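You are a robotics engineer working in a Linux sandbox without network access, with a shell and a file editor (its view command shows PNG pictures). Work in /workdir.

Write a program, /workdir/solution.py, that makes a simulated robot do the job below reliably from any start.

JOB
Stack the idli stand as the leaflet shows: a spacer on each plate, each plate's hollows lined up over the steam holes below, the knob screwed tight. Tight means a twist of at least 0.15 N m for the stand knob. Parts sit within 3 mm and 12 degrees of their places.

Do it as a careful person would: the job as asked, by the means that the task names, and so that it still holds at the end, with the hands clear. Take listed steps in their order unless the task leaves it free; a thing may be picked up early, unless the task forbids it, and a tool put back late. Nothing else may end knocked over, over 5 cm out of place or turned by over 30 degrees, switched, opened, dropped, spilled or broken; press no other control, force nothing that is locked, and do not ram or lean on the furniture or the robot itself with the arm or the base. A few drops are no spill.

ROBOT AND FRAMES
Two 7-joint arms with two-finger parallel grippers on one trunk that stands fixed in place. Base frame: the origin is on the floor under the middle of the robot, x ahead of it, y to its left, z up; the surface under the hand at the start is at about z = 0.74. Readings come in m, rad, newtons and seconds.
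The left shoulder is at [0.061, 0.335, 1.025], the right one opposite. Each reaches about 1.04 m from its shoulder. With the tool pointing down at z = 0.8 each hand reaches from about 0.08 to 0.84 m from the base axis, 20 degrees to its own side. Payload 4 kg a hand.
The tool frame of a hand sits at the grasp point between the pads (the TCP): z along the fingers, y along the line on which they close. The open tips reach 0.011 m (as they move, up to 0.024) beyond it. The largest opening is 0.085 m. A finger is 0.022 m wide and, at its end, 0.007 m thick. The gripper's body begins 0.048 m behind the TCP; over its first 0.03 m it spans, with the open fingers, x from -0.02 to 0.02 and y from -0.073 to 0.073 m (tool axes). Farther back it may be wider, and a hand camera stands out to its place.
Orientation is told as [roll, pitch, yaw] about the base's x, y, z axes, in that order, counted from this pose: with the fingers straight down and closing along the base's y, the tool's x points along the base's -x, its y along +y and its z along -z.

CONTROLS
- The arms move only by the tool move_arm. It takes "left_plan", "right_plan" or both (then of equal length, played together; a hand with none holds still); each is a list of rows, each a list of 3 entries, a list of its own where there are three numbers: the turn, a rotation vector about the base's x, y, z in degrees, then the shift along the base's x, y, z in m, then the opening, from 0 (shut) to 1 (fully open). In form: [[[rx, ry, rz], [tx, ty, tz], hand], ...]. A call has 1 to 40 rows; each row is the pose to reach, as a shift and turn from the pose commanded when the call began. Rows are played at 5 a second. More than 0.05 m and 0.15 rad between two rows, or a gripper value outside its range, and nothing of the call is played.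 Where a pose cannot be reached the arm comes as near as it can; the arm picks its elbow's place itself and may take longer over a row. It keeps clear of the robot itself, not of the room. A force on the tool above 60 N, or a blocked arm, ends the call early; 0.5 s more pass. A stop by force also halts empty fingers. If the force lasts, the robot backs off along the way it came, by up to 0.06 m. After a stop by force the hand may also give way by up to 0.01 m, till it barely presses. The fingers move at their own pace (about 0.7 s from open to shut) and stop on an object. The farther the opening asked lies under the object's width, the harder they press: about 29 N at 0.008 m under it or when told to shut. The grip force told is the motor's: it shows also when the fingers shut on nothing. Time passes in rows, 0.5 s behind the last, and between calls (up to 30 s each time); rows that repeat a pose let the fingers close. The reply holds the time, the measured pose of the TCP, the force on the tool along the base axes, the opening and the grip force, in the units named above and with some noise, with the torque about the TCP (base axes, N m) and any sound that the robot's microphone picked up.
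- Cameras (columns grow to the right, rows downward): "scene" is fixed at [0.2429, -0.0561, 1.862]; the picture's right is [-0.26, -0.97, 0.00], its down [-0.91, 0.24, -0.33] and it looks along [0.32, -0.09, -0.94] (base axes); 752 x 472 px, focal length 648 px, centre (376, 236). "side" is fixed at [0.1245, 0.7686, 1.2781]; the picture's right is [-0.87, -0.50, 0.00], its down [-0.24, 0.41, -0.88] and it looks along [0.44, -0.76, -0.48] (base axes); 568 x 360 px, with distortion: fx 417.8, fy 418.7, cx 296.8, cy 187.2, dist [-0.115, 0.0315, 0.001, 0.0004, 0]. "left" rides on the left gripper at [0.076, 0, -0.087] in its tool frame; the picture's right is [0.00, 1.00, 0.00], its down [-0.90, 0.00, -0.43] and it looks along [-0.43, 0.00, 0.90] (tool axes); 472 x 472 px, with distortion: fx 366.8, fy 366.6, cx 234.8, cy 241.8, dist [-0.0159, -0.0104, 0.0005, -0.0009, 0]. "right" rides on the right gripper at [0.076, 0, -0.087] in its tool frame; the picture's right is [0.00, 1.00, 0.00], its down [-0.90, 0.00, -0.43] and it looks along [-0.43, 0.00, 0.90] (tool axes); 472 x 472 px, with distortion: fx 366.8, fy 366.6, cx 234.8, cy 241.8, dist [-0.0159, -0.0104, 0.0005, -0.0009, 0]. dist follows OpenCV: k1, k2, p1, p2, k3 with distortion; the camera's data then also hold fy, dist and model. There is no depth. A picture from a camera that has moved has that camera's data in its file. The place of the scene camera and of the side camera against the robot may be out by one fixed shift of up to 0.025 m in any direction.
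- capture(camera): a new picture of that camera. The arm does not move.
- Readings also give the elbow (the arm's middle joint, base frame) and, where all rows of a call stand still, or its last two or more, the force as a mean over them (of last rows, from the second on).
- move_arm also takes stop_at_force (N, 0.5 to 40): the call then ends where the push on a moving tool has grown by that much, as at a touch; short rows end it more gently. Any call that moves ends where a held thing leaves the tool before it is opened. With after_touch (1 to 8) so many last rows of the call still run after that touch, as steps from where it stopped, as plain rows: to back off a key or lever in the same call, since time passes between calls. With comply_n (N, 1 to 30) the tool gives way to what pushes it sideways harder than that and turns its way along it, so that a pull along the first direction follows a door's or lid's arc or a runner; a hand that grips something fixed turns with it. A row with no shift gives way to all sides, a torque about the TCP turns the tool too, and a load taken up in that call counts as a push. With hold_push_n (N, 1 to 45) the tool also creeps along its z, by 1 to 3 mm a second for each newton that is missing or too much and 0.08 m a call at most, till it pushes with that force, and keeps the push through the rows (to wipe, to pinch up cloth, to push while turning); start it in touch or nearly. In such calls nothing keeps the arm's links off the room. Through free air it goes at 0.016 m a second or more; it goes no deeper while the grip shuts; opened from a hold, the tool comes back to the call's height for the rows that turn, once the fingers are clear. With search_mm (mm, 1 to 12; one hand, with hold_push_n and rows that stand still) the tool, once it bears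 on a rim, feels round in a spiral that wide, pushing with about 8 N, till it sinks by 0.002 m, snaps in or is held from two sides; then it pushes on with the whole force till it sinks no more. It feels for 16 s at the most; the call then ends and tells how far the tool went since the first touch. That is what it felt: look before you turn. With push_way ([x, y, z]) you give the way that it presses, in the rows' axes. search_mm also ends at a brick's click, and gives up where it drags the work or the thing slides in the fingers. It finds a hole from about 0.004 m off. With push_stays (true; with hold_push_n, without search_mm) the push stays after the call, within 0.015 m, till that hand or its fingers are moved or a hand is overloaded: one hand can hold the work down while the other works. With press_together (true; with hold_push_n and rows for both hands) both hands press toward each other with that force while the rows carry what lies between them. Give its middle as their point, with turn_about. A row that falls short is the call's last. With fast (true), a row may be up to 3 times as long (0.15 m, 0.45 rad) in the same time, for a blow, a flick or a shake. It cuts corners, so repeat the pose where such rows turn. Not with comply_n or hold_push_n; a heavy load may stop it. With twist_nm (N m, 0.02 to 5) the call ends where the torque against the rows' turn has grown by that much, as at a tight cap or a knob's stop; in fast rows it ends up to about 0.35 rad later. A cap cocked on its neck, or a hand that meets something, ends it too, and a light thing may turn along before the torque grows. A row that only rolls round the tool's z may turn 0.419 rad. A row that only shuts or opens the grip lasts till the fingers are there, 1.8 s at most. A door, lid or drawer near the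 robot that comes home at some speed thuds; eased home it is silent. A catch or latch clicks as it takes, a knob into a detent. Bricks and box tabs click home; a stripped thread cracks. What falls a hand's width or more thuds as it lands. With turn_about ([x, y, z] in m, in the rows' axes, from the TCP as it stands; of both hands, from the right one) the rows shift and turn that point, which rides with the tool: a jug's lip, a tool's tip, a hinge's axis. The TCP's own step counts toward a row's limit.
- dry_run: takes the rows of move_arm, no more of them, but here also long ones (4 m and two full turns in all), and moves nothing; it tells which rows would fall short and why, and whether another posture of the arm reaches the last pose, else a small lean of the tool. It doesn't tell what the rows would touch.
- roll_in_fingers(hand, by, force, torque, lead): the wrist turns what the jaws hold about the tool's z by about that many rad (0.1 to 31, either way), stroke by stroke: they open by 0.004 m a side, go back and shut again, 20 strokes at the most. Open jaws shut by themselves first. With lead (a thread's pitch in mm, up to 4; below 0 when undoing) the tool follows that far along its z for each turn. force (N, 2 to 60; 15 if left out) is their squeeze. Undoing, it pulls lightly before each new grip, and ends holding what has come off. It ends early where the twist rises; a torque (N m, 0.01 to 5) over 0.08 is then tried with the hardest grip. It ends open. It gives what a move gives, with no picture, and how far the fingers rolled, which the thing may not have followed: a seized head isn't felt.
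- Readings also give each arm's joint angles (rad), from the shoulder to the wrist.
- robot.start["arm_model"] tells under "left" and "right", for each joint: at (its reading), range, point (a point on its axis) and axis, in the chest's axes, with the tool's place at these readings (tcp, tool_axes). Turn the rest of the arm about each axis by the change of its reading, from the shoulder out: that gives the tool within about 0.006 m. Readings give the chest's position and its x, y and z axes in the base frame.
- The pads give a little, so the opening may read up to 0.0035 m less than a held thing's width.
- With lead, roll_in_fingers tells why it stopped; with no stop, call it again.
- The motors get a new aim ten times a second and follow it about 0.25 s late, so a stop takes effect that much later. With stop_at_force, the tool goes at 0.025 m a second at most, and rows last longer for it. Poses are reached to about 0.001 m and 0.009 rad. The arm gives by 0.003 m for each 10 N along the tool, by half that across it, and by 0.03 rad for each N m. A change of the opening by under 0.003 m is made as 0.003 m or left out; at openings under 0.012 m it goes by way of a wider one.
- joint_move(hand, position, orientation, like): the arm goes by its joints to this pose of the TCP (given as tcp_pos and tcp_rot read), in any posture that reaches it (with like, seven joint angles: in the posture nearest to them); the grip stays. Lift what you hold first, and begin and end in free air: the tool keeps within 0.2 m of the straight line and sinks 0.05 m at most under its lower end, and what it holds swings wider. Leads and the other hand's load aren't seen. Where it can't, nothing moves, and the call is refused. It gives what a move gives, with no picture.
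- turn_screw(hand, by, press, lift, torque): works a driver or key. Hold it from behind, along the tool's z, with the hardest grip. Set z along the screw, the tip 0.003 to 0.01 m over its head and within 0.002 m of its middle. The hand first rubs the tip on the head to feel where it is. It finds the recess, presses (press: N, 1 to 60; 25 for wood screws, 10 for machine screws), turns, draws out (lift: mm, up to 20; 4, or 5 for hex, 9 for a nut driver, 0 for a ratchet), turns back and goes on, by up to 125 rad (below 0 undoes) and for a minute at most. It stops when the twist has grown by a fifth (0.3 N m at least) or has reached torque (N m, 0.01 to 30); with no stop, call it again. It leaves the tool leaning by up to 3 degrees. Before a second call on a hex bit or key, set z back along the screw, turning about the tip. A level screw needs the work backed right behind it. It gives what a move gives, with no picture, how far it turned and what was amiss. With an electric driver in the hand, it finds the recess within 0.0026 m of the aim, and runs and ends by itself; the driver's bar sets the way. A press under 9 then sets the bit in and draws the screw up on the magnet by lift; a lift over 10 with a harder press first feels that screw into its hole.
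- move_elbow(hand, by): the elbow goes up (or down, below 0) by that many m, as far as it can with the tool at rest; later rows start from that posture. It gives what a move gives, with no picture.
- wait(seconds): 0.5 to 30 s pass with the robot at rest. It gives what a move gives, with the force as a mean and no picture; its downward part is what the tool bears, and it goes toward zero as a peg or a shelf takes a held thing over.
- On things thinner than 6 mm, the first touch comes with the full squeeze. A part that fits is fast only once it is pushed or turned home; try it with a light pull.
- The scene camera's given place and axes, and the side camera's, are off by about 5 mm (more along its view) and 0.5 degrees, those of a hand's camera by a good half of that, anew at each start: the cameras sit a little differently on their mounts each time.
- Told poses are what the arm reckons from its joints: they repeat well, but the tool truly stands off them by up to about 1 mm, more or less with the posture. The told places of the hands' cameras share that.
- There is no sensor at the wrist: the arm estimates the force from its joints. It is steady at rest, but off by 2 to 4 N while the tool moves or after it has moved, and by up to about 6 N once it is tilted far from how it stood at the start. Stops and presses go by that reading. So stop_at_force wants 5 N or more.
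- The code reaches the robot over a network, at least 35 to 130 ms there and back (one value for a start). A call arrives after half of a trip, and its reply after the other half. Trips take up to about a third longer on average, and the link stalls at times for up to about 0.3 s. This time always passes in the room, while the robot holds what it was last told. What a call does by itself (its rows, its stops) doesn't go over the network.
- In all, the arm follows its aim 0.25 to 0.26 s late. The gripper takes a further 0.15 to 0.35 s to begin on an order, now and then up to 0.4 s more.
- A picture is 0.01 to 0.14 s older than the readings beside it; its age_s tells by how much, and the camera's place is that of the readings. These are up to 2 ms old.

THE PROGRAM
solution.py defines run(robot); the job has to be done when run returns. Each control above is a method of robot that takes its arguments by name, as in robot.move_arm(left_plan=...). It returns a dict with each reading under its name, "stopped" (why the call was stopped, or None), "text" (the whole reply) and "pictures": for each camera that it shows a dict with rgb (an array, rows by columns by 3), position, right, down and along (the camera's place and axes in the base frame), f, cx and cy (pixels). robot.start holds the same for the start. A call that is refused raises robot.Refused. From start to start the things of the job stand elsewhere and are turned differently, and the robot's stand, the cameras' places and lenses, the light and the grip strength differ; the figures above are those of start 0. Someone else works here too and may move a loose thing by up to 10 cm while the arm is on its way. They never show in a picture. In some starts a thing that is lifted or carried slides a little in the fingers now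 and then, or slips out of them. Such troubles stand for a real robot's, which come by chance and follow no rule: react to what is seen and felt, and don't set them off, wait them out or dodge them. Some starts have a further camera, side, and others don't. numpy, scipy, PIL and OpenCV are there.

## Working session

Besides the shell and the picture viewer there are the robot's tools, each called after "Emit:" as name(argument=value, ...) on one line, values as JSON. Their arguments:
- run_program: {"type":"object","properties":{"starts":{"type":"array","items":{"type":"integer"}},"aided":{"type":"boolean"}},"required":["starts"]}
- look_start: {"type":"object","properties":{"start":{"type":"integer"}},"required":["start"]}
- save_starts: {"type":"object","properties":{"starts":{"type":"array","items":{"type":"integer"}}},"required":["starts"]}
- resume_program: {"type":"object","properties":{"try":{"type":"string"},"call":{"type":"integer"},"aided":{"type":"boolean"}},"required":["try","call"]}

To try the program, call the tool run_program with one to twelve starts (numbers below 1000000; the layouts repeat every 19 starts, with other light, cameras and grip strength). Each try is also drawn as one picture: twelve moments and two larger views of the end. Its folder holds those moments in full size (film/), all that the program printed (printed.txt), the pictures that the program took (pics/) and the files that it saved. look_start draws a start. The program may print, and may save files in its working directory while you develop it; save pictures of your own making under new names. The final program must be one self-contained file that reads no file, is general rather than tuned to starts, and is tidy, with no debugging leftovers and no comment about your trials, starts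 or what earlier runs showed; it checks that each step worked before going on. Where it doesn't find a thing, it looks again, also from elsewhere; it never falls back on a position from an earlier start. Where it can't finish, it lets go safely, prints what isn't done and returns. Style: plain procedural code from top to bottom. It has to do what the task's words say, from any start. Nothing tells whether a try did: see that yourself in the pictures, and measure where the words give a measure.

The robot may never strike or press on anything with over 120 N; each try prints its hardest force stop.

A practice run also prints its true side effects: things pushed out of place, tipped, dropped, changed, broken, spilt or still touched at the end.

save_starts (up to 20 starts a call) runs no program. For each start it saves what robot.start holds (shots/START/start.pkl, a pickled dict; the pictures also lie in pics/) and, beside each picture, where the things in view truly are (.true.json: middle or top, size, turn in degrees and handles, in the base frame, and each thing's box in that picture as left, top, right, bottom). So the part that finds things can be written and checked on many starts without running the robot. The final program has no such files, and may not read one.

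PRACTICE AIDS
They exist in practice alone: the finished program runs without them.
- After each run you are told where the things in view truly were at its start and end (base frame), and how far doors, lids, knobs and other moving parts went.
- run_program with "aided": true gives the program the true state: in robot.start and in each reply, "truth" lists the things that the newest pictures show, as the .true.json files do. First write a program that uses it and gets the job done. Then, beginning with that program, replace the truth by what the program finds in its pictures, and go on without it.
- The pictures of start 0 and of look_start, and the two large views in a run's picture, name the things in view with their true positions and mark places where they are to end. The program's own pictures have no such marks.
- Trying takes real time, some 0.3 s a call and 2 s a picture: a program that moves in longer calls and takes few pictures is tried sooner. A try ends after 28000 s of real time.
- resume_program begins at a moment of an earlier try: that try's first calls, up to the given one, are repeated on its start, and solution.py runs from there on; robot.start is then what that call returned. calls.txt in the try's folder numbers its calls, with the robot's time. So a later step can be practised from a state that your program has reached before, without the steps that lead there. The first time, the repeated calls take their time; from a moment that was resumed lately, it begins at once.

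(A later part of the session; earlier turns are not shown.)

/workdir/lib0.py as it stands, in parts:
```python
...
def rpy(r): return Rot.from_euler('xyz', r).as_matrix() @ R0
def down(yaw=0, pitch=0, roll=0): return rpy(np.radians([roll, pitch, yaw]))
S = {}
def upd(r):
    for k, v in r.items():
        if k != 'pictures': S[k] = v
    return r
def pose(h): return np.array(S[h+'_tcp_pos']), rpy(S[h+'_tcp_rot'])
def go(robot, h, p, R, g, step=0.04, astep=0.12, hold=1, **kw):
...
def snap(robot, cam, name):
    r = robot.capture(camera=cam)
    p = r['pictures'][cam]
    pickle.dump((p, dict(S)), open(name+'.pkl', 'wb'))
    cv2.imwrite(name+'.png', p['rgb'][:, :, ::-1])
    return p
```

View /workdir/v/parts.png

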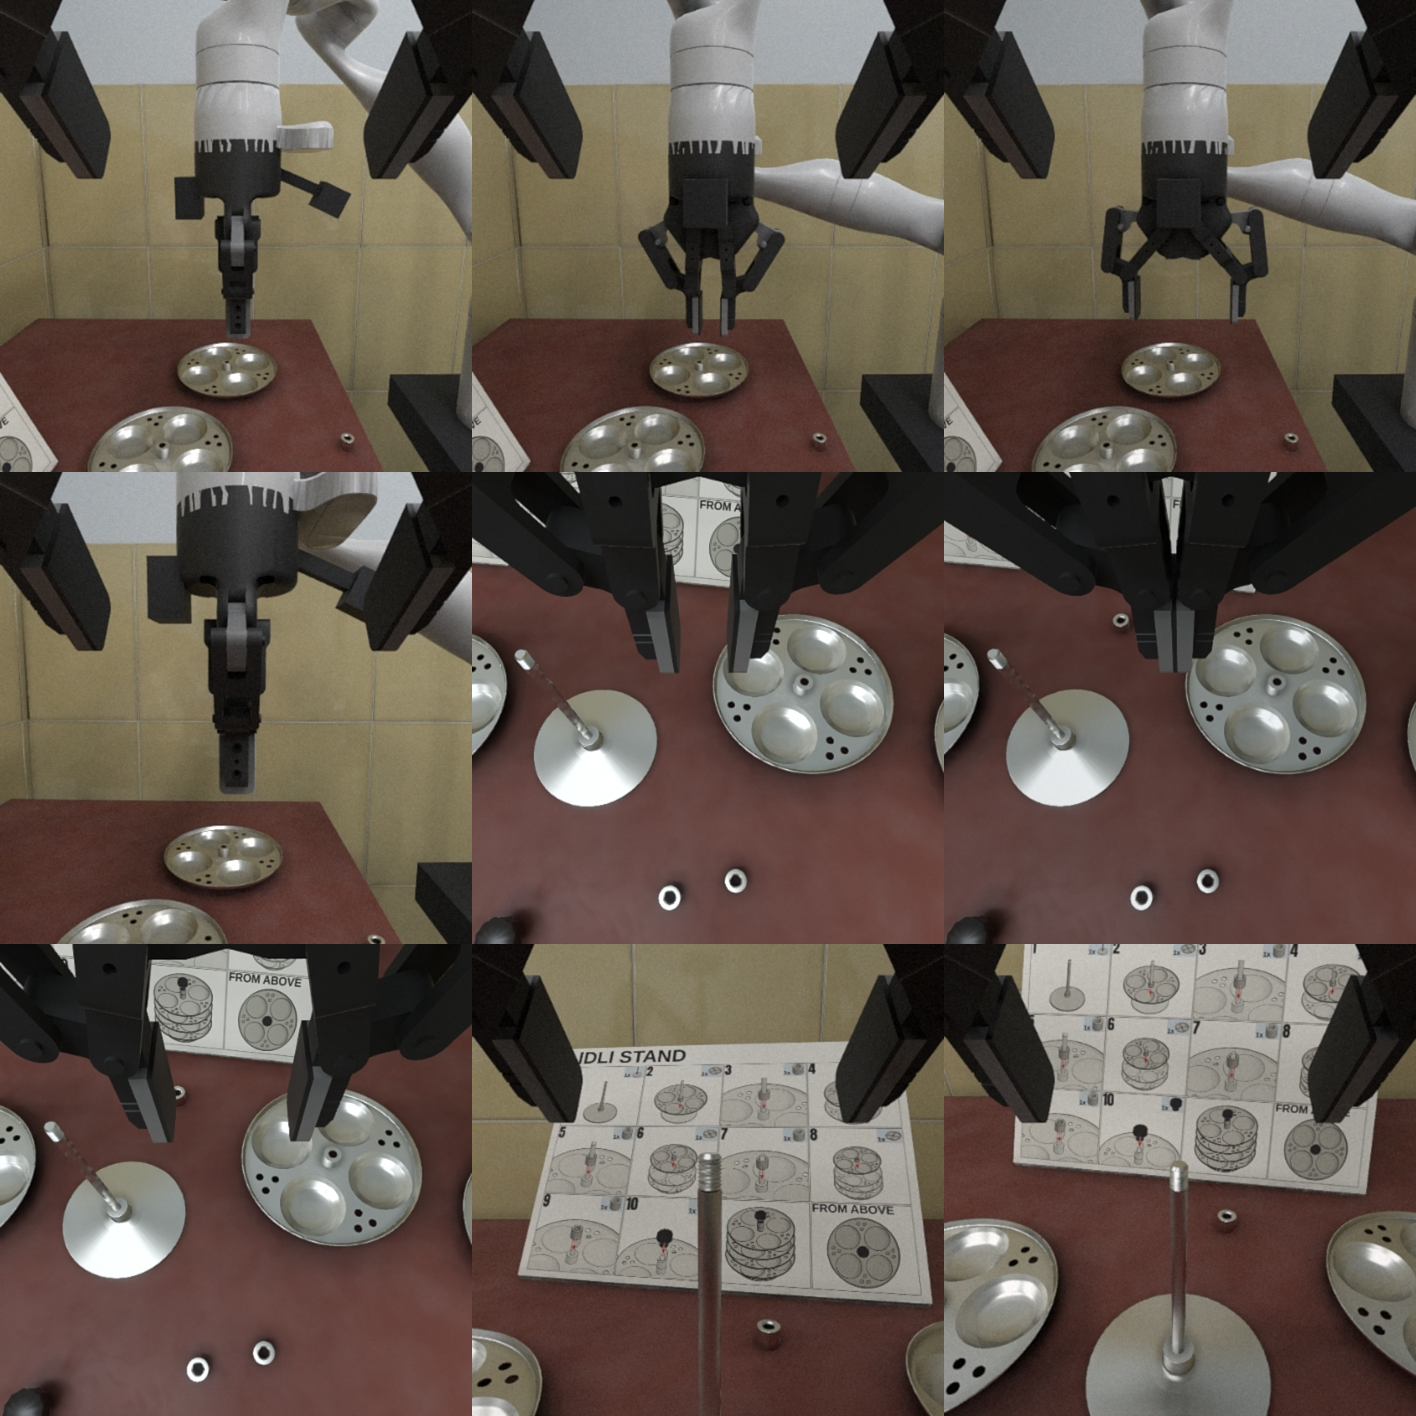

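View /workdir/runs/003_start3/film.png

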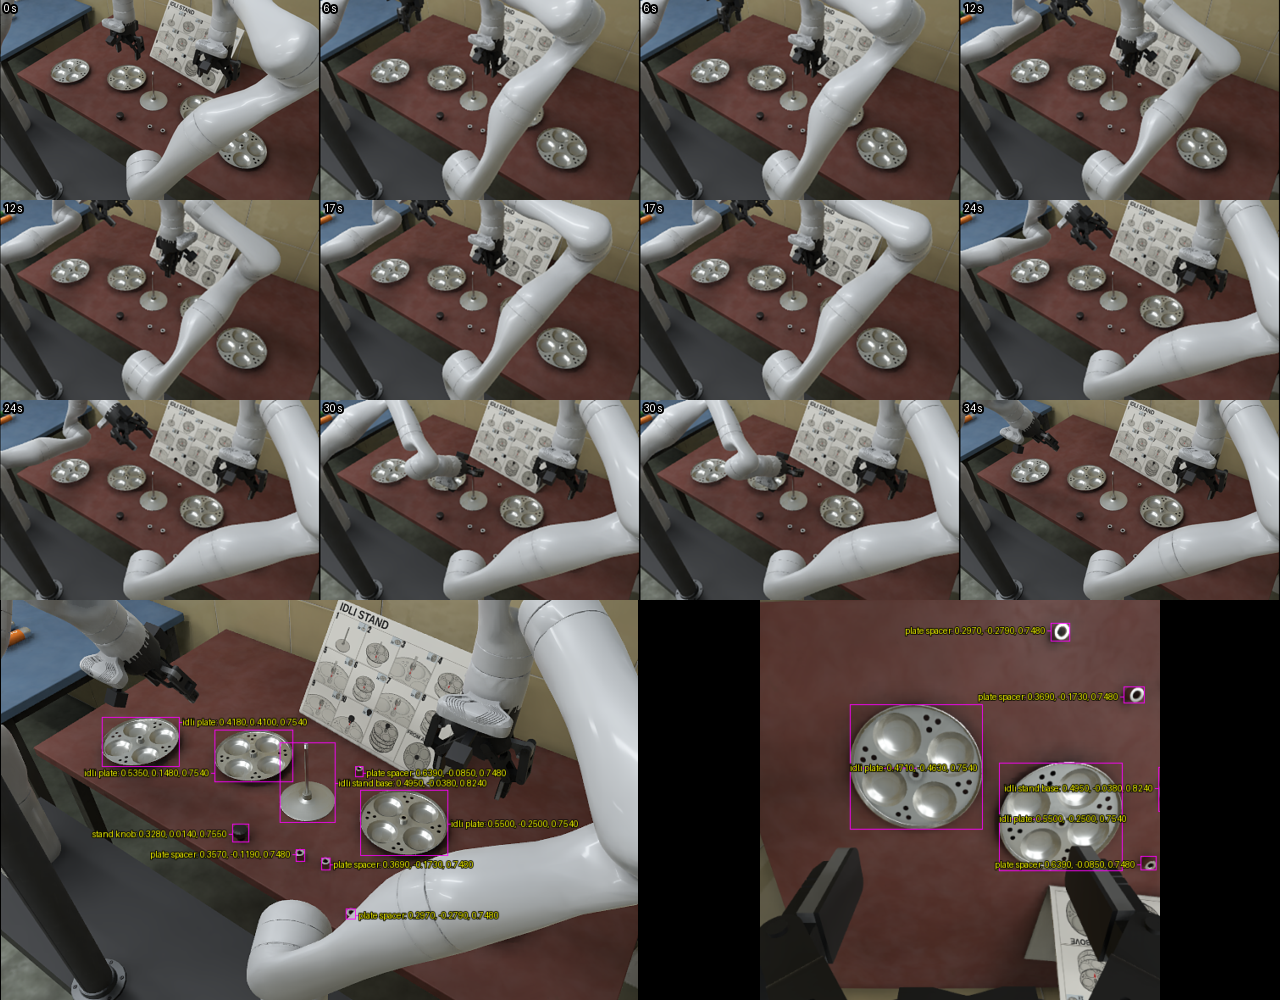

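```bash
cd /workdir; cat > geo.py <<'EOF'
import numpy as np, cv2, pickle
from lib0 import *
def K(p): return np.array([[p['f'],0,p['cx']],[0,p.get('fy',p['f']),p['cy']],[0,0,1]])
def Rc(p):
    M=np.array([p['right'],p['down'],p['along']]).T
    u,_,vt=np.linalg.svd(M); return u@vt
def ray(p,uv):
    n=cv2.undistortPoints(np.array(uv,float).reshape(-1,1,2),K(p),np.array(p.get('dist',np.zeros(5)))).reshape(-1,2)
    return np.c_[n,np.ones(len(n))]@Rc(p).T
def hit(p,uv,axis,val):
    d=ray(p,uv); o=np.array(p['position']); return o+d*((val-o[axis])/d[:,axis])[:,None]
def proj(p,X):
    c=(np.array(X,float).reshape(-1,3)-p['position'])@Rc(p)
    return cv2.projectPoints(c,np.zeros(3),np.zeros(3),K(p),np.array(p.get('dist',np.zeros(5))))[0].reshape(-1,2)
def ortho(p,o,ex,ey,w,h,res):
    xs=(np.arange(w)-w/2)*res; ys=(np.arange(h)-h/2)*res
    X=np.array(o)+xs[None,:,None]*np.array(ex)+ys[:,None,None]*np.array(ey)
    uv=proj(p,X.reshape(-1,3)).reshape(h,w,2).astype(np.float32)
    return cv2.remap(p['rgb'][:,:,::-1].copy(),uv[...,0],uv[...,1],cv2.INTER_CUBIC)
def grid(im,res,step=0.01,gain=1.0):
    im=np.clip(im*gain,0,255).astype(np.uint8); h,w=im.shape[:2]; o=im.copy()
    for k in range(-40,41):
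        x=int(round(w/2+k*step/res)); y=int(round(h/2+k*step/res))
        c=(0,255,255) if k==0 else ((0,255,0) if k%5==0 else (255,160,0))
        cv2.line(o,(x,0),(x,h),c,1); cv2.line(o,(0,y),(w,y),c,1)
    return cv2.addWeighted(im,0.7,o,0.3,0)
def load(n): return pickle.load(open(n+'.pkl','rb'))
EOF
python3 -c "
from geo import *
p,s=load('runs/003_start3/hand_side')
a=grid(ortho(p,[0.45,-0.15,1.05],[-1,0,0],[0,0,-1],700,700,0.0004),0.0004,gain=1.8)
p,s=load('runs/003_start3/hand_front')
b=grid(ortho(p,[0.45,-0.15,1.05],[-1,0,0],[0,0,-1],700,700,0.0004),0.0004,gain=1.8)
cv2.imwrite('v/a.png',np.hstack([a,b]))
p,s=load('runs/003_start3/rod_close')
a=grid(ortho(p,[0.495,-0.038,0.90],[0,-1,0],[0,0,-1],500,700,0.00005),0.00005,0.001)
p,s=load('runs/002_start3/base')
b=grid(ortho(p,[0.495,-0.038,0.77],[0,-1,0],[0,0,-1],500,700,0.0001),0.0001,0.002)
p,s=load('runs/002_start3/knob')
c=grid(ortho(p,[0.328,0.014,0.76],[0,-1,0],[0,0,-1],500,700,0.0001),0.0001,0.002,gain=3)
cv2.imwrite('v/b.png',np.hstack([a,b,c]))
p,s=load('runs/002_start3/plate_top')
a=grid(ortho(p,[0.535,0.148,0.754],[0,-1,0],[-1,0,0],800,800,0.00025),0.00025,0.01)
p,s=load('runs/002_start3/plate_close')
b=grid(ortho(p,[0.535,0.148,0.768],[0,-1,0],[-1,0,0],400,400,0.0001),0.0001,0.002)
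p,s=load('runs/002_start3/spacer')
c=grid(ortho(p,[0.357,-0.119,0.756],[0,-1,0],[-1,0,0],400,400,0.0001),0.0001,0.002)
cv2.imwrite('v/c.png',np.hstack([a,np.vstack([b,c])]))
"
```

```text
(no output)
```

View /workdir/v/a.png

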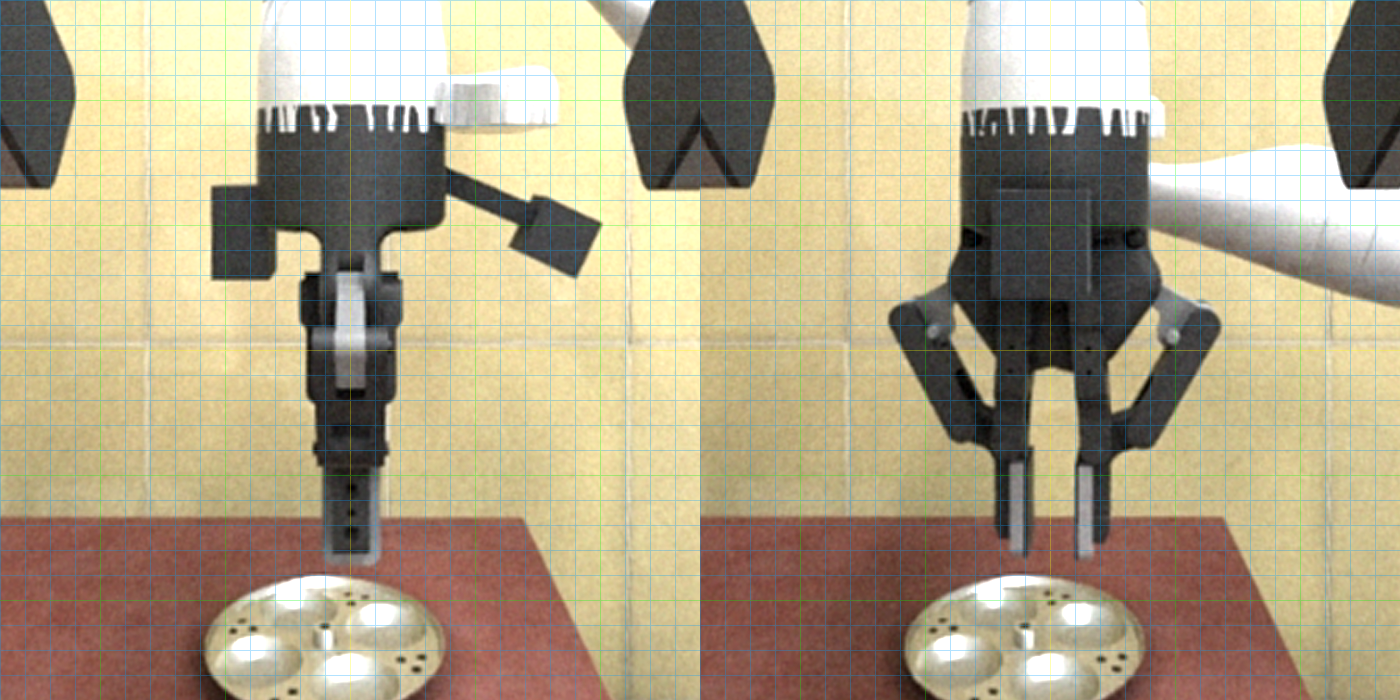

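View /workdir/v/b.png

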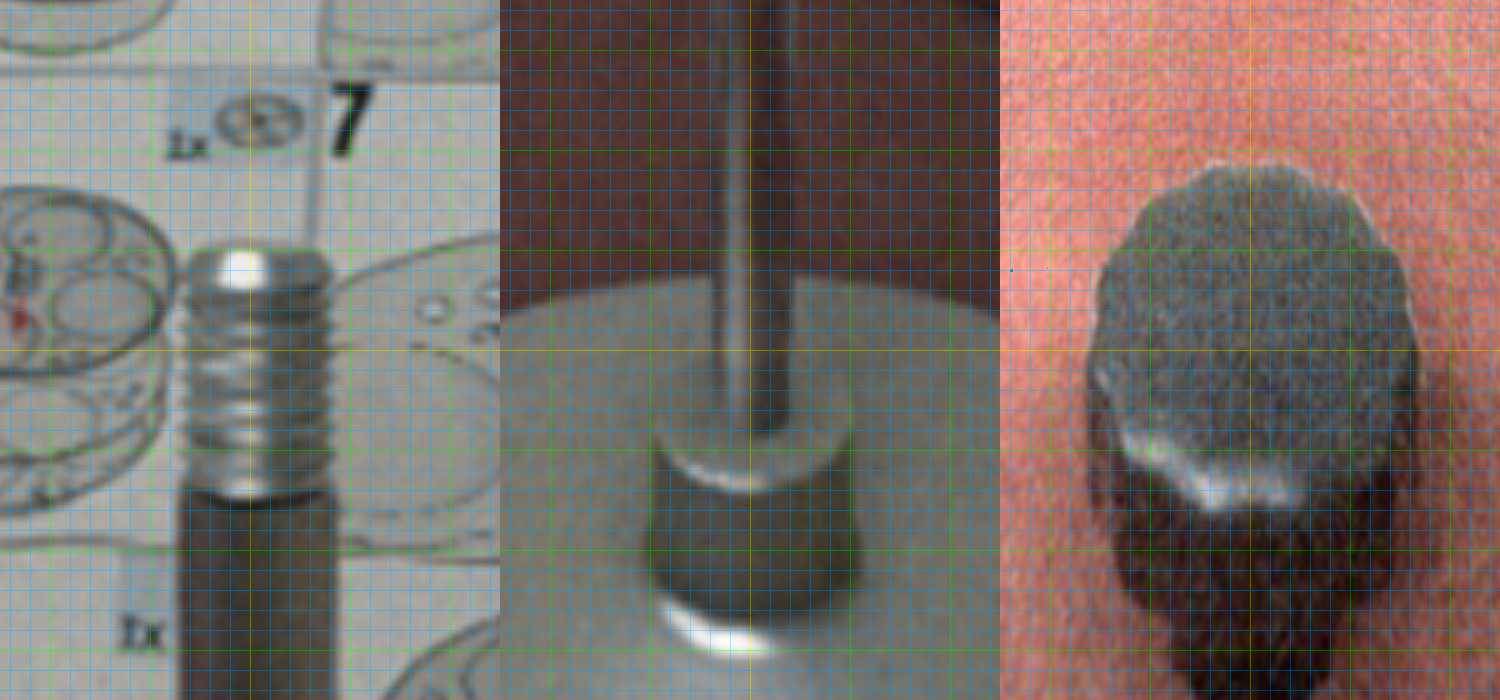

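View /workdir/v/c.png

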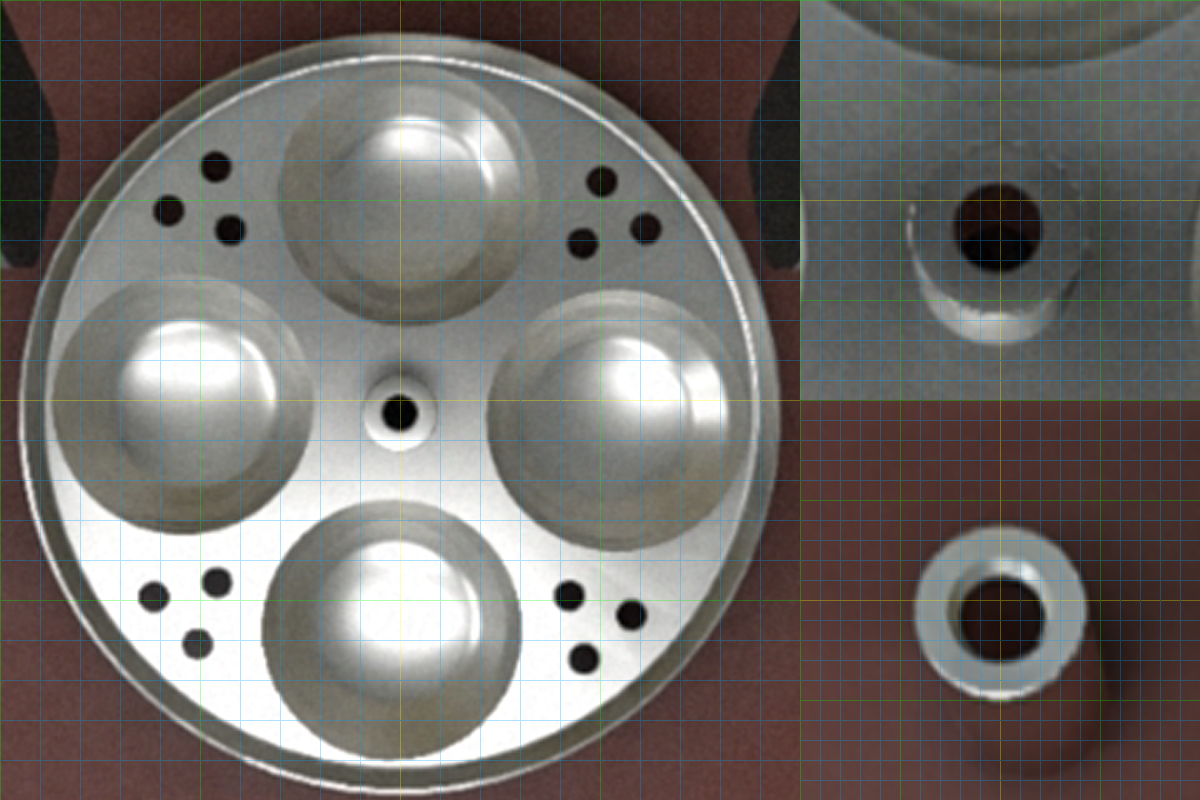

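```bash
cd /workdir; python3 -c "
from geo import *
np.set_printoptions(precision=4,suppress=True,linewidth=200)
ims=[]
for s in range(19):
    d=pickle.load(open(f'shots/{s}/start.pkl','rb'))
    out=[]
    for h in ('left','right'):
        p=d['pictures'][h]; R=rpy(d[h+'_tcp_rot'])
        out.append(R.T@(p['position']-np.array(d[h+'_tcp_pos'])))
        out.append(Rot.from_matrix(R.T@Rc(p)@np.array([[0,1,0],[-.9029,0,-.4299],[-.4299,0,.9029]])).as_rotvec())
    print(s,*out, d['pictures']['left']['cx'],d['pictures']['right']['cx'],d['pictures']['left']['dist'][0])
    ims.append(np.hstack([d['pictures']['left']['rgb'][270:370,60:160],d['pictures']['left']['rgb'][270:370,340:440]]))
ims.append(ims[0]*0)
im=np.vstack([np.hstack(ims[i:i+4]) for i in range(0,20,4)])
cv2.imwrite('v/a.png',cv2.resize(np.clip(im*1.6,0,255).astype(np.uint8)[:,:,::-1],None,fx=2,fy=2))
ims=[cv2.imread(f'shots/{s}/pics/000_left.png') for s in range(12)]
cv2.imwrite('v/b.png',np.vstack([np.hstack(ims[i:i+4]) for i in range(0,12,4)]))
"
```

```text
0 [ 0.0763  0.0001 -0.0866] [-0.0013 -0.      0.0004] [ 0.0756 -0.0008 -0.0891] [-0.001  -0.0011  0.0017] 234.8 234.8 -0.0159
1 [ 0.0766  0.0002 -0.0866] [-0.0003 -0.0011 -0.0007] [ 0.0755 -0.0008 -0.0889] [ 0.0007  0.0014 -0.0001] 234.8 234.8 -0.0159
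2 [ 0.0762  0.0004 -0.0872] [0.002  0.0015 0.0003] [ 0.0759 -0.0008 -0.0891] [0.0012 0.0001 0.    ] 234.8 234.8 -0.0159
3 [ 0.0762  0.0003 -0.0867] [ 0.0001 -0.0001  0.    ] [ 0.0757 -0.0011 -0.0892] [-0.      0.0013 -0.0008] 234.8 234.8 -0.0159
4 [ 0.0763  0.0003 -0.0867] [-0.0014 -0.0011  0.    ] [ 0.0758 -0.0005 -0.0885] [-0.0016 -0.0018  0.0009] 234.8 234.8 -0.0159
5 [ 0.0761  0.0001 -0.0865] [-0.0013  0.0003 -0.001 ] [ 0.0756 -0.001  -0.0885] [-0.0002 -0.0008  0.0005] 234.8 234.8 -0.0159
6 [ 0.0762  0.0004 -0.0866] [ 0.0015 -0.0024 -0.0009] [ 0.0757 -0.0011 -0.0886] [ 0.0014 -0.0025 -0.002 ] 234.8 234.8 -0.0159
7 [ 0.0764  0.0004 -0.0864] [-0.001  -0.001  -0.0002] [ 0.0752 -0.0008 -0.0889] [-0.0009  0.0004  0.0002] 234.8 234.8 -0.0159
8 [ 0.0765  0.     -0.0867] [ 0.     -0.0013 -0.    ] [ 0.0754 -0.0012 -0.0891] [-0.0004 -0.0004  0.0002] 234.8 234.8 -0.0159
9 [ 0.0763  0.0002 -0.0866] [-0.0012 -0.0005  0.0004] [ 0.0754 -0.0007 -0.0887] [-0.0013 -0.0011 -0.0004] 234.8 234.8 -0.0159
10 [ 0.0764  0.0002 -0.0866] [ 0.0006 -0.0018 -0.0001] [ 0.0756 -0.0011 -0.0887] [-0.0001 -0.002  -0.0012] 234.8 234.8 -0.0159
11 [ 0.0769  0.0002 -0.0866] [-0.0006 -0.0007 -0.0011] [ 0.0754 -0.0011 -0.0878] [-0.0013 -0.0003 -0.0007] 234.8 234.8 -0.0159
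12 [ 0.0763  0.0002 -0.0866] [-0.001  -0.0007 -0.0015] [ 0.0757 -0.001  -0.089 ] [-0.002  -0.0009 -0.0005] 234.8 234.8 -0.0159
13 [ 0.0766  0.0002 -0.0864] [-0.0007 -0.0005 -0.0014] [ 0.0755 -0.0013 -0.0888] [-0.0004 -0.     -0.0019] 234.8 234.8 -0.0159
14 [ 0.0765  0.0005 -0.0868] [-0.0002 -0.0018  0.0012] [ 0.0756 -0.0007 -0.089 ] [-0.0011 -0.0003  0.0005] 234.8 234.8 -0.0159
15 [ 0.0766  0.0003 -0.0864] [-0.0008 -0.0011  0.0004] [ 0.0757 -0.0007 -0.089 ] [ 0.0004 -0.      0.0008] 234.8 234.8 -0.0159
16 [ 0.0767  0.     -0.0869] [-0.0003  0.001   0.0022] [ 0.0754 -0.0009 -0.0886] [0.0008 0.0002 0.0029] 234.8 234.8 -0.0159
17 [ 0.0762  0.0003 -0.0866] [ 0.0015 -0.0013  0.0005] [ 0.0756 -0.0008 -0.0889] [0.0016 0.0002 0.0009] 234.8 234.8 -0.0159
18 [ 0.0764 -0.     -0.0864] [0.0005 0.0004 0.0015] [ 0.0753 -0.001  -0.0886] [0.0002 0.0003 0.0015] 234.8 234.8 -0.0159
```

View /workdir/v/a.png

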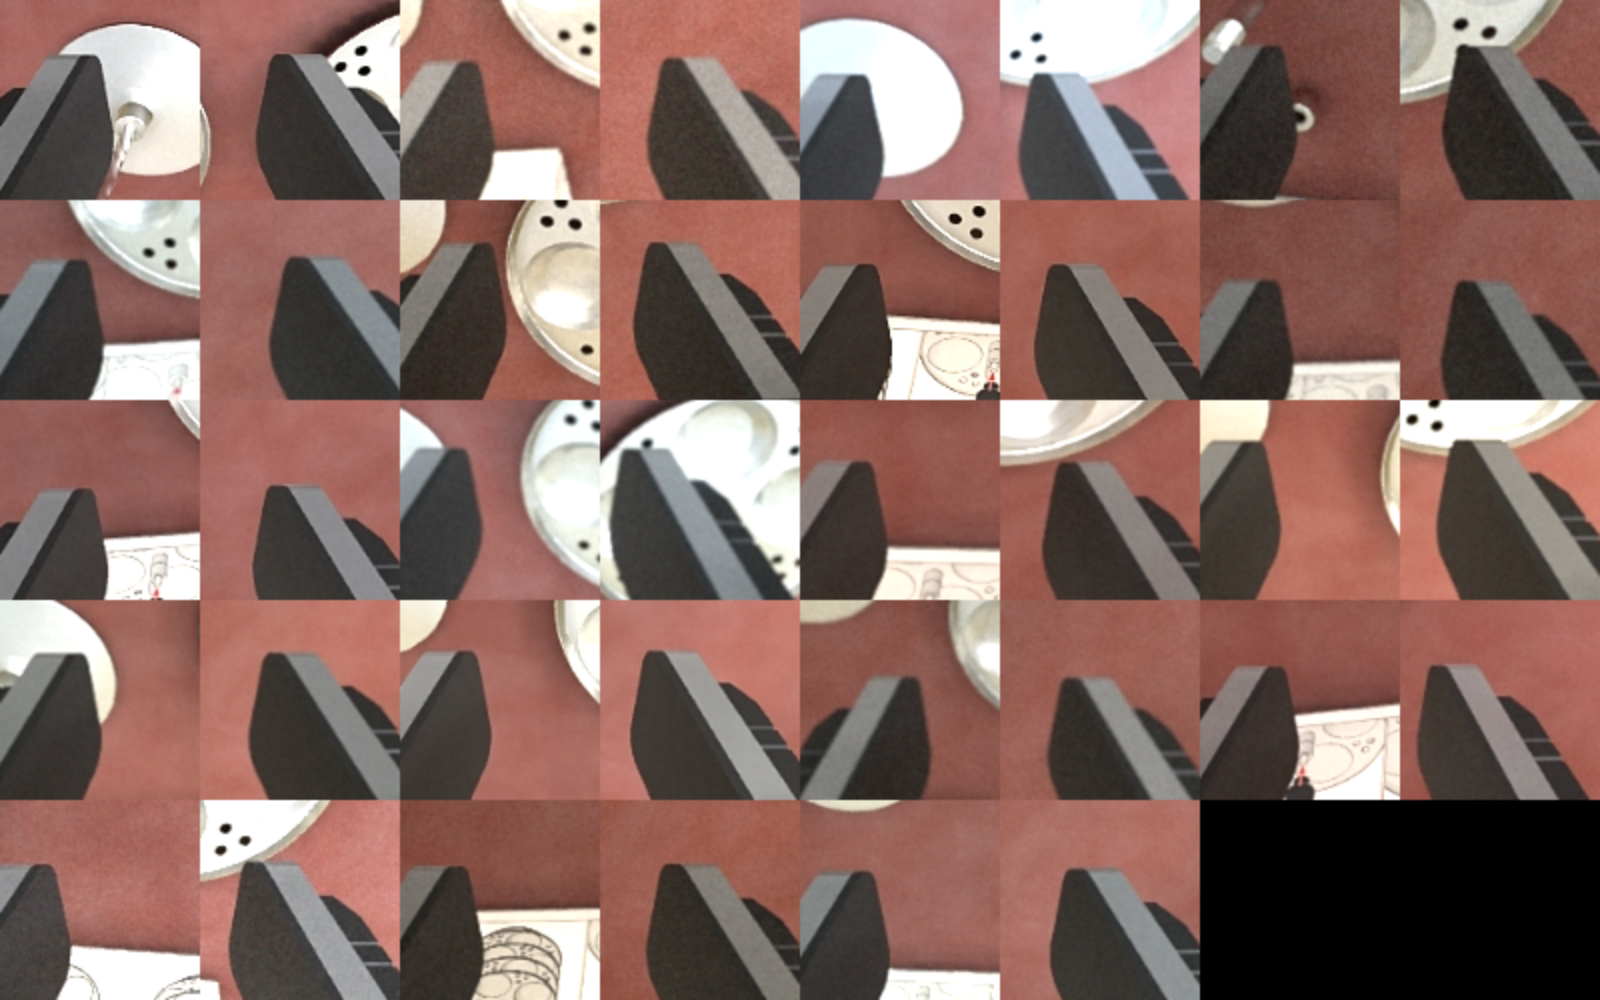

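View /workdir/v/b.png

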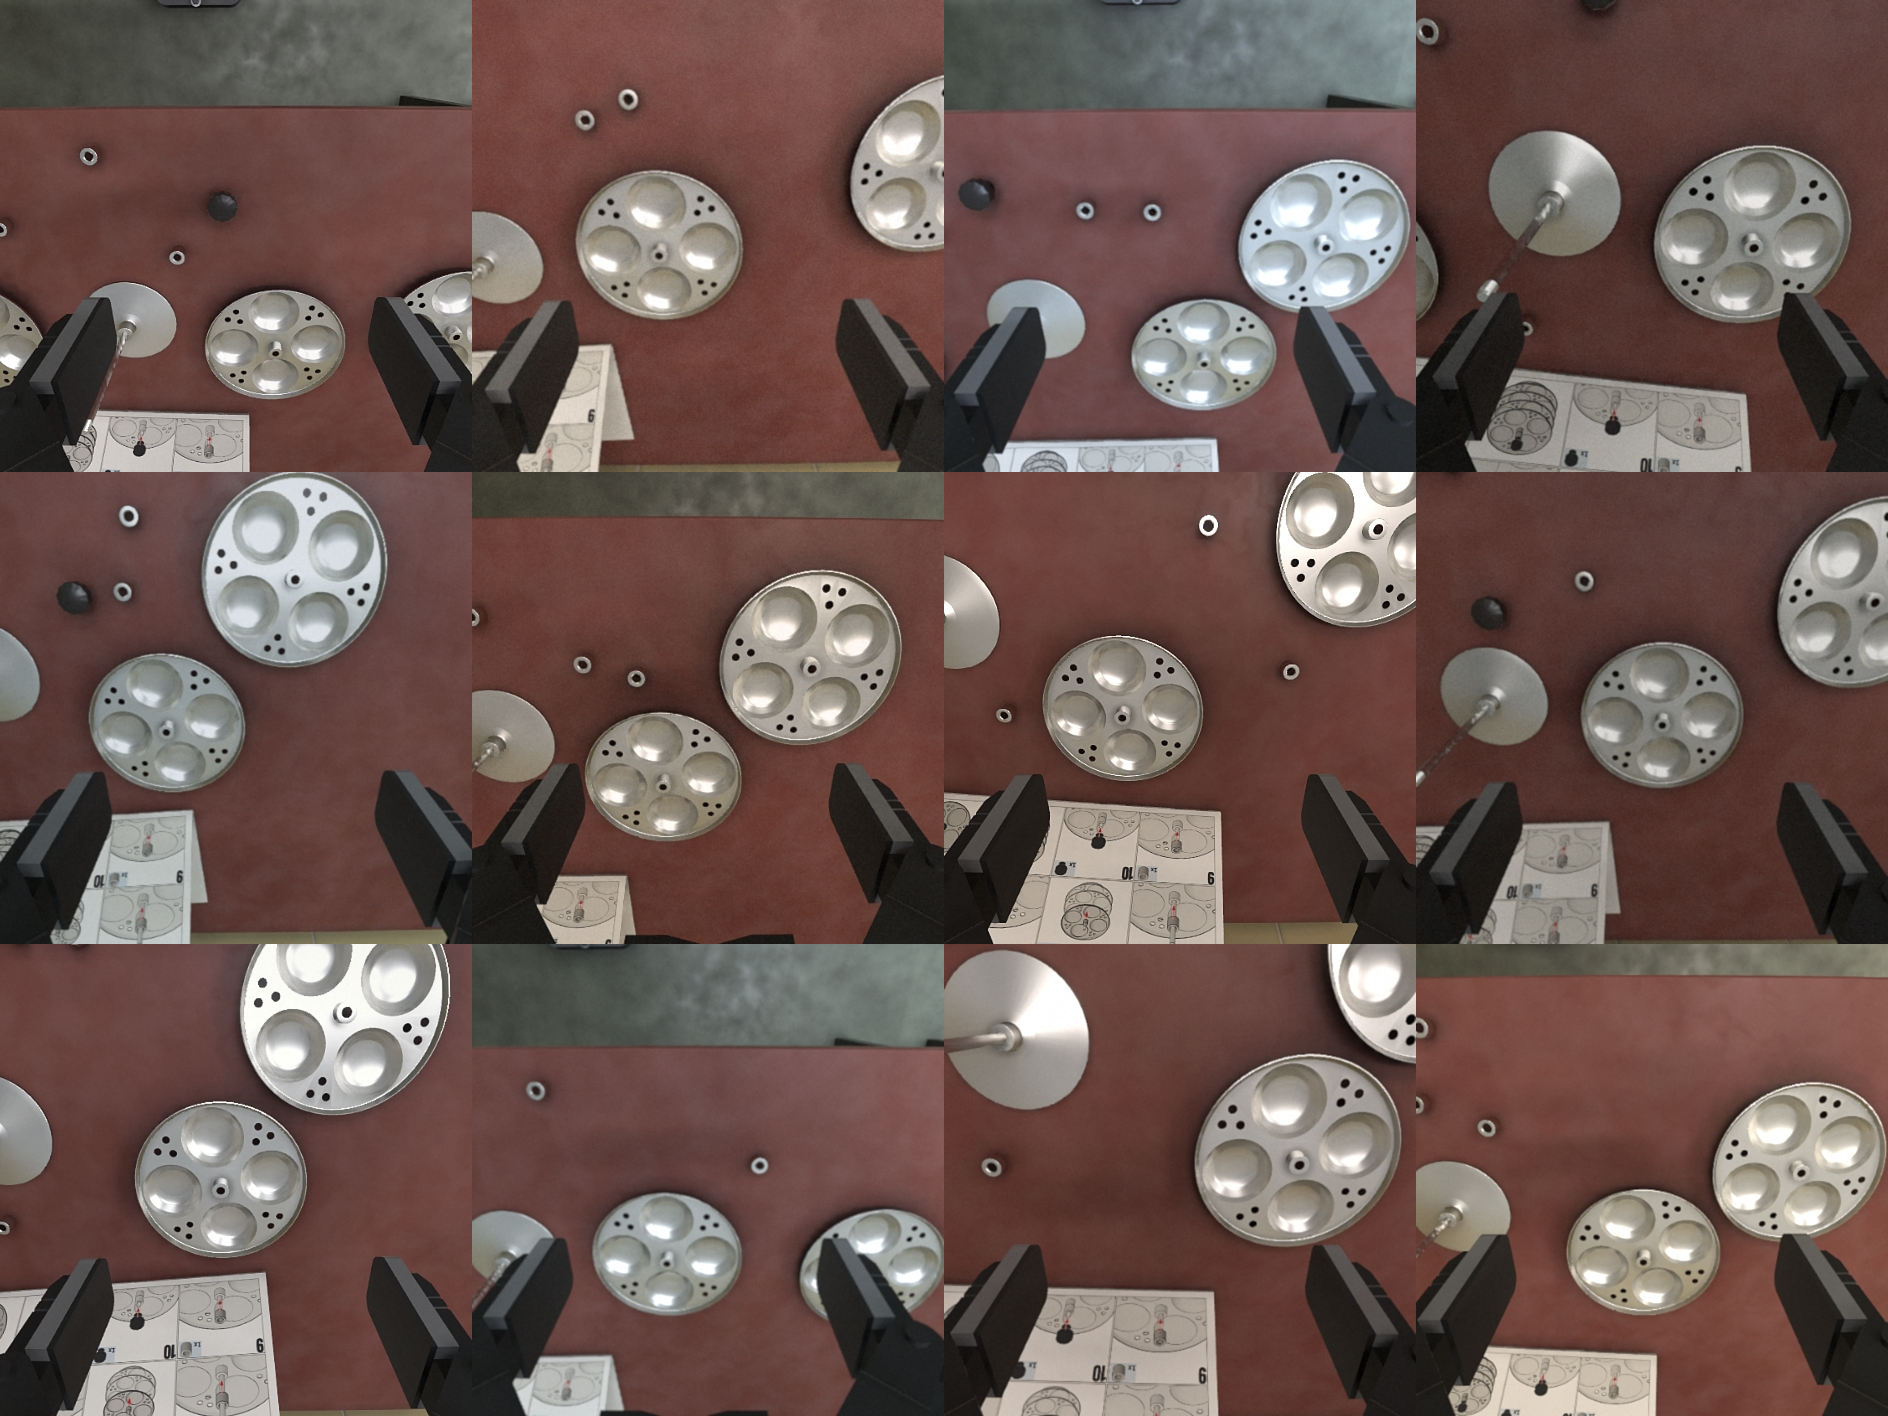

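```bash
cd /workdir; cat lib0.py > solution.py; cat >> solution.py <<'EOF'
def brief(tag, r, h):
    print(tag, 'stop', r['stopped'], 'pos', r[h+'_tcp_pos'], 'rot', r[h+'_tcp_rot'], 'F', r[h+'_ft_force'], 'T', r[h+'_torque'], 'w', r[h+'_width'], 'g', r[h+'_grip_force'])
    extra=[l for l in r['text'].split('\n') if not l.startswith(('left_','right_','chest','clock','left joints','right joints'))]
    if extra: print('    ', extra)
def tr(name):
    print('   truth', [(t['centre'], t['yaw'], t['tilt'], t['foot_top_z']) for t in S.get('truth', []) if name in t['name']])
def gpoint(th, height):
    t = np.radians(th)
    u = np.array([-np.sin(t), 0, -np.cos(t)]); hh = np.array([np.cos(t), 0, -np.sin(t)])
    return np.array([0.011, 0, 0.0235]) - 0.001*hh + height*u
def place(robot, h, top, R, G, rod, seat, tag):
    g = 0.0
    go(robot, h, np.array(top)+[0,0,0.05]-R@G, R, 0.4)
    go(robot, h, np.array(top)+[0,0,0.02]-R@G, R, 0.4)
    snap(robot, h, tag+'_pre')
    r = go(robot, h, np.array(top)-R@G, R, 0.4, step=0.01, stop_at_force=8); brief('down', r, h)
    r = go(robot, h, np.array(top)-R@G, R, 0.4); brief('down2', r, h)
    snap(robot, h, tag+'_at')
    r = upd(robot.move_arm(**{h+'_plan': [[[0,0,0],[0,0,0],g]]*3})); brief('shut', r, h)
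    snap(robot, h, tag+'_shut')
    r = go(robot, h, np.array(top)+[0,0,0.03]-R@G, R, g, step=0.015); brief('lift', r, h)
    snap(robot, h, tag+'_lift'); snap(robot, 'side', tag+'_lift_side'); tr('')
    r = go(robot, h, np.array([top[0], top[1], 0.95])-R@G, R, g); brief('up', r, h)
    r = go(robot, h, np.array([rod[0], rod[1], 0.95])-R@G, R, g); brief('over', r, h)
    r = go(robot, h, np.array([rod[0], rod[1], 0.93])-R@G, R, g); brief('over', r, h)
    r = go(robot, h, np.array([rod[0], rod[1], 0.93])-R@G, R, g); brief('over', r, h)
    snap(robot, h, tag+'_over'); snap(robot, 'scene', tag+'_over_scene'); tr('')
    r = go(robot, h, np.array([rod[0], rod[1], 0.90])-R@G, R, g, step=0.003, stop_at_force=6); brief('in', r, h)
    snap(robot, h, tag+'_in')
    r = go(robot, h, np.array([rod[0], rod[1], seat-0.01])-R@G, R, g, step=0.005, stop_at_force=6); brief('seat', r, h)
    p, Rr = pose(h); print('top at', p+Rr@G)
    snap(robot, h, tag+'_seat'); snap(robot, 'scene', tag+'_seat_scene'); tr('')
    r = upd(robot.move_arm(**{h+'_plan': [[[0,0,0],[0,0,0],0.45]]*3})); brief('open', r, h)
    p, Rr = pose(h)
    r = go(robot, h, p-0.06*Rr[:,2], R, 0.45, step=0.02); brief('back', r, h)
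    snap(robot, h, tag+'_back'); snap(robot, 'scene', tag+'_back_scene'); tr('')
    p, Rr = pose(h)
    r = go(robot, h, [p[0], p[1], 0.98], R, 0.45); brief('back', r, h)
def run(robot):
    upd(robot.start)
    r = go(robot, 'right', [0.40, -0.40, 1.08], down(), 1.0)
    R = down(-30, -37)
    go(robot, 'left', [0.5, 0.2, 0.95], R, 0.4)
    rod = [0.495, -0.038]
    place(robot, 'left', [0.535, 0.148, 0.768], R, gpoint(37, 0.010), rod, 0.782, 'p1')
    go(robot, 'left', [0.45, 0.35, 1.0], down(), 1.0)
    R = down(60, -37)
    go(robot, 'right', [0.37, -0.18, 0.95], R, 0.4)
    place(robot, 'right', [0.369, -0.173, 0.756], R, gpoint(37, 0.012), rod, 0.798, 's1')
EOF
```

```text
(no output)
```

Emit:
run_program(starts=[3], aided=true)

```text
start 3: the program ran to its end; ended at 59 s after 58 calls; force stops 0; side effects: none; picture: runs/004_start3/film.png
truly, at the start (base frame, m): idli stand base middle [0.495, -0.038, 0.824], turned 91.0 degrees; idli plate middle [0.535, 0.148, 0.754], turned 88.0 degrees; plate spacer middle [0.357, -0.119, 0.748], turned -52.0 degrees; idli plate middle [0.55, -0.25, 0.754], turned 65.0 degrees; plate spacer middle [0.297, -0.279, 0.748], turned -135.0 degrees; idli plate middle [0.418, 0.41, 0.754], turned 59.0 degrees; plate spacer middle [0.369, -0.173, 0.748], turned 0.0 degrees; idli plate middle [0.471, -0.463, 0.754], turned 116.0 degrees; plate spacer middle [0.639, -0.085, 0.748], turned 13.0 degrees; stand knob middle [0.328, 0.014, 0.755], turned -134.0 degrees; idli stand leaflet middle [0.815, -0.051, 0.873], turned -98.0 degrees
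truly, at the end (base frame, m): idli stand base middle [0.495, -0.039, 0.824], turned 91.0 degrees; idli plate middle [0.495, -0.039, 0.77], turned 88.0 degrees; plate spacer middle [0.357, -0.119, 0.748], turned -52.0 degrees; idli plate middle [0.55, -0.25, 0.754], turned 65.0 degrees; plate spacer middle [0.297, -0.279, 0.748], turned -135.0 degrees; idli plate middle [0.418, 0.41, 0.754], turned 59.0 degrees; plate spacer middle [0.369, -0.173, 0.748], turned 0.0 degrees; idli plate middle [0.471, -0.463, 0.754], turned 116.0 degrees; plate spacer middle [0.639, -0.085, 0.748], turned 13.0 degrees; stand knob middle [0.328, 0.014, 0.755], turned -134.0 degrees; idli stand leaflet middle [0.815, -0.051, 0.873], turned -98.0 degrees
-0.051, 0.873], -98.0, 0, [0.74, 1.005])]
in stop stopped in row 6 (right hand): the force on the tool changed by as much as was asked; the commanded pose now lies on the row's line, as far along as the tool got pos [0.4921, -0.0428, 0.9335] rot [-0.005, -0.639, 1.051] F [-1.1, -3.3, 3.3] T [0.24, -0.11, 0.03] w 0.0 g 24.0
     ["stopped in row 6 (right hand): the force on the tool changed by as much as was asked; the commanded pose now lies on the row's line, as far along as the tool got"]
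seat stop stopped in row 2 (right hand): the force on the tool changed by as much as was asked; the commanded pose now lies on the row's line, as far along as the tool got pos [0.4921, -0.0427, 0.9335] rot [-0.005, -0.639, 1.051] F [-0.2, -0.4, 1.4] T [-0.01, -0.07, 0.0] w 0.0 g 26.3
     ["stopped in row 2 (right hand): the force on the tool changed by as much as was asked; the commanded pose now lies on the row's line, as far along as the tool got"]
top at [ 0.49527572 -0.03729702  0.9200695 ]
   truth [([0.495, -0.039, 0.824], 91.0, 0, [0.74, 0.908]), ([0.495, -0.039, 0.77], 88.0, 0, [0.756, 0.784]), ([0.357, -0.119, 0.748], -52.0, 0, [0.74, 0.756]), ([0.55, -0.25, 0.754], 65.0, 0, [0.74, 0.768]), ([0.297, -0.279, 0.748], -135.0, 0, [0.74, 0.756]), ([0.418, 0.41, 0.754], 59.0, 0, [0.74, 0.768]), ([0.369, -0.173, 0.748], 0.0, 0, [0.74, 0.756]), ([0.471, -0.463, 0.754], 116.0, 0, [0.74, 0.768]), ([0.639, -0.085, 0.748], 13.0, 0, [0.74, 0.756]), ([0.328, 0.014, 0.755], -134.0, 0, [0.74, 0.771]), ([0.815, -0.051, 0.873], -98.0, 0, [0.74, 1.005])]
open stop None pos [0.4922, -0.0427, 0.9335] rot [-0.005, -0.639, 1.051] F [-0.5, -0.6, 1.7] T [0.03, -0.03, -0.01] w 0.0381 g 0.1
back stop None pos [0.474, -0.0739, 0.9815] rot [0.004, -0.642, 1.045] F [0.2, 0.8, 1.9] T [-0.24, 0.03, -0.08] w 0.0381 g 0.1
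   truth [([0.495, -0.039, 0.824], 91.0, 0, [0.74, 0.908]), ([0.495, -0.039, 0.77], 88.0, 0, [0.756, 0.784]), ([0.357, -0.119, 0.748], -52.0, 0, [0.74, 0.756]), ([0.55, -0.25, 0.754], 65.0, 0, [0.74, 0.768]), ([0.297, -0.279, 0.748], -135.0, 0, [0.74, 0.756]), ([0.418, 0.41, 0.754], 59.0, 0, [0.74, 0.768]), ([0.369, -0.173, 0.748], 0.0, 0, [0.74, 0.756]), ([0.471, -0.463, 0.754], 116.0, 0, [0.74, 0.768]), ([0.639, -0.085, 0.748], 13.0, 0, [0.74, 0.756]), ([0.328, 0.014, 0.755], -134.0, 0, [0.74, 0.771]), ([0.815, -0.051, 0.873], -98.0, 0, [0.74, 1.005])]
back stop None pos [0.4736, -0.0739, 0.9804] rot [0.0, -0.651, 1.047] F [1.0, 0.5, 1.0] T [0.0, 0.07, 0.04] w 0.0381 g 0.0
```

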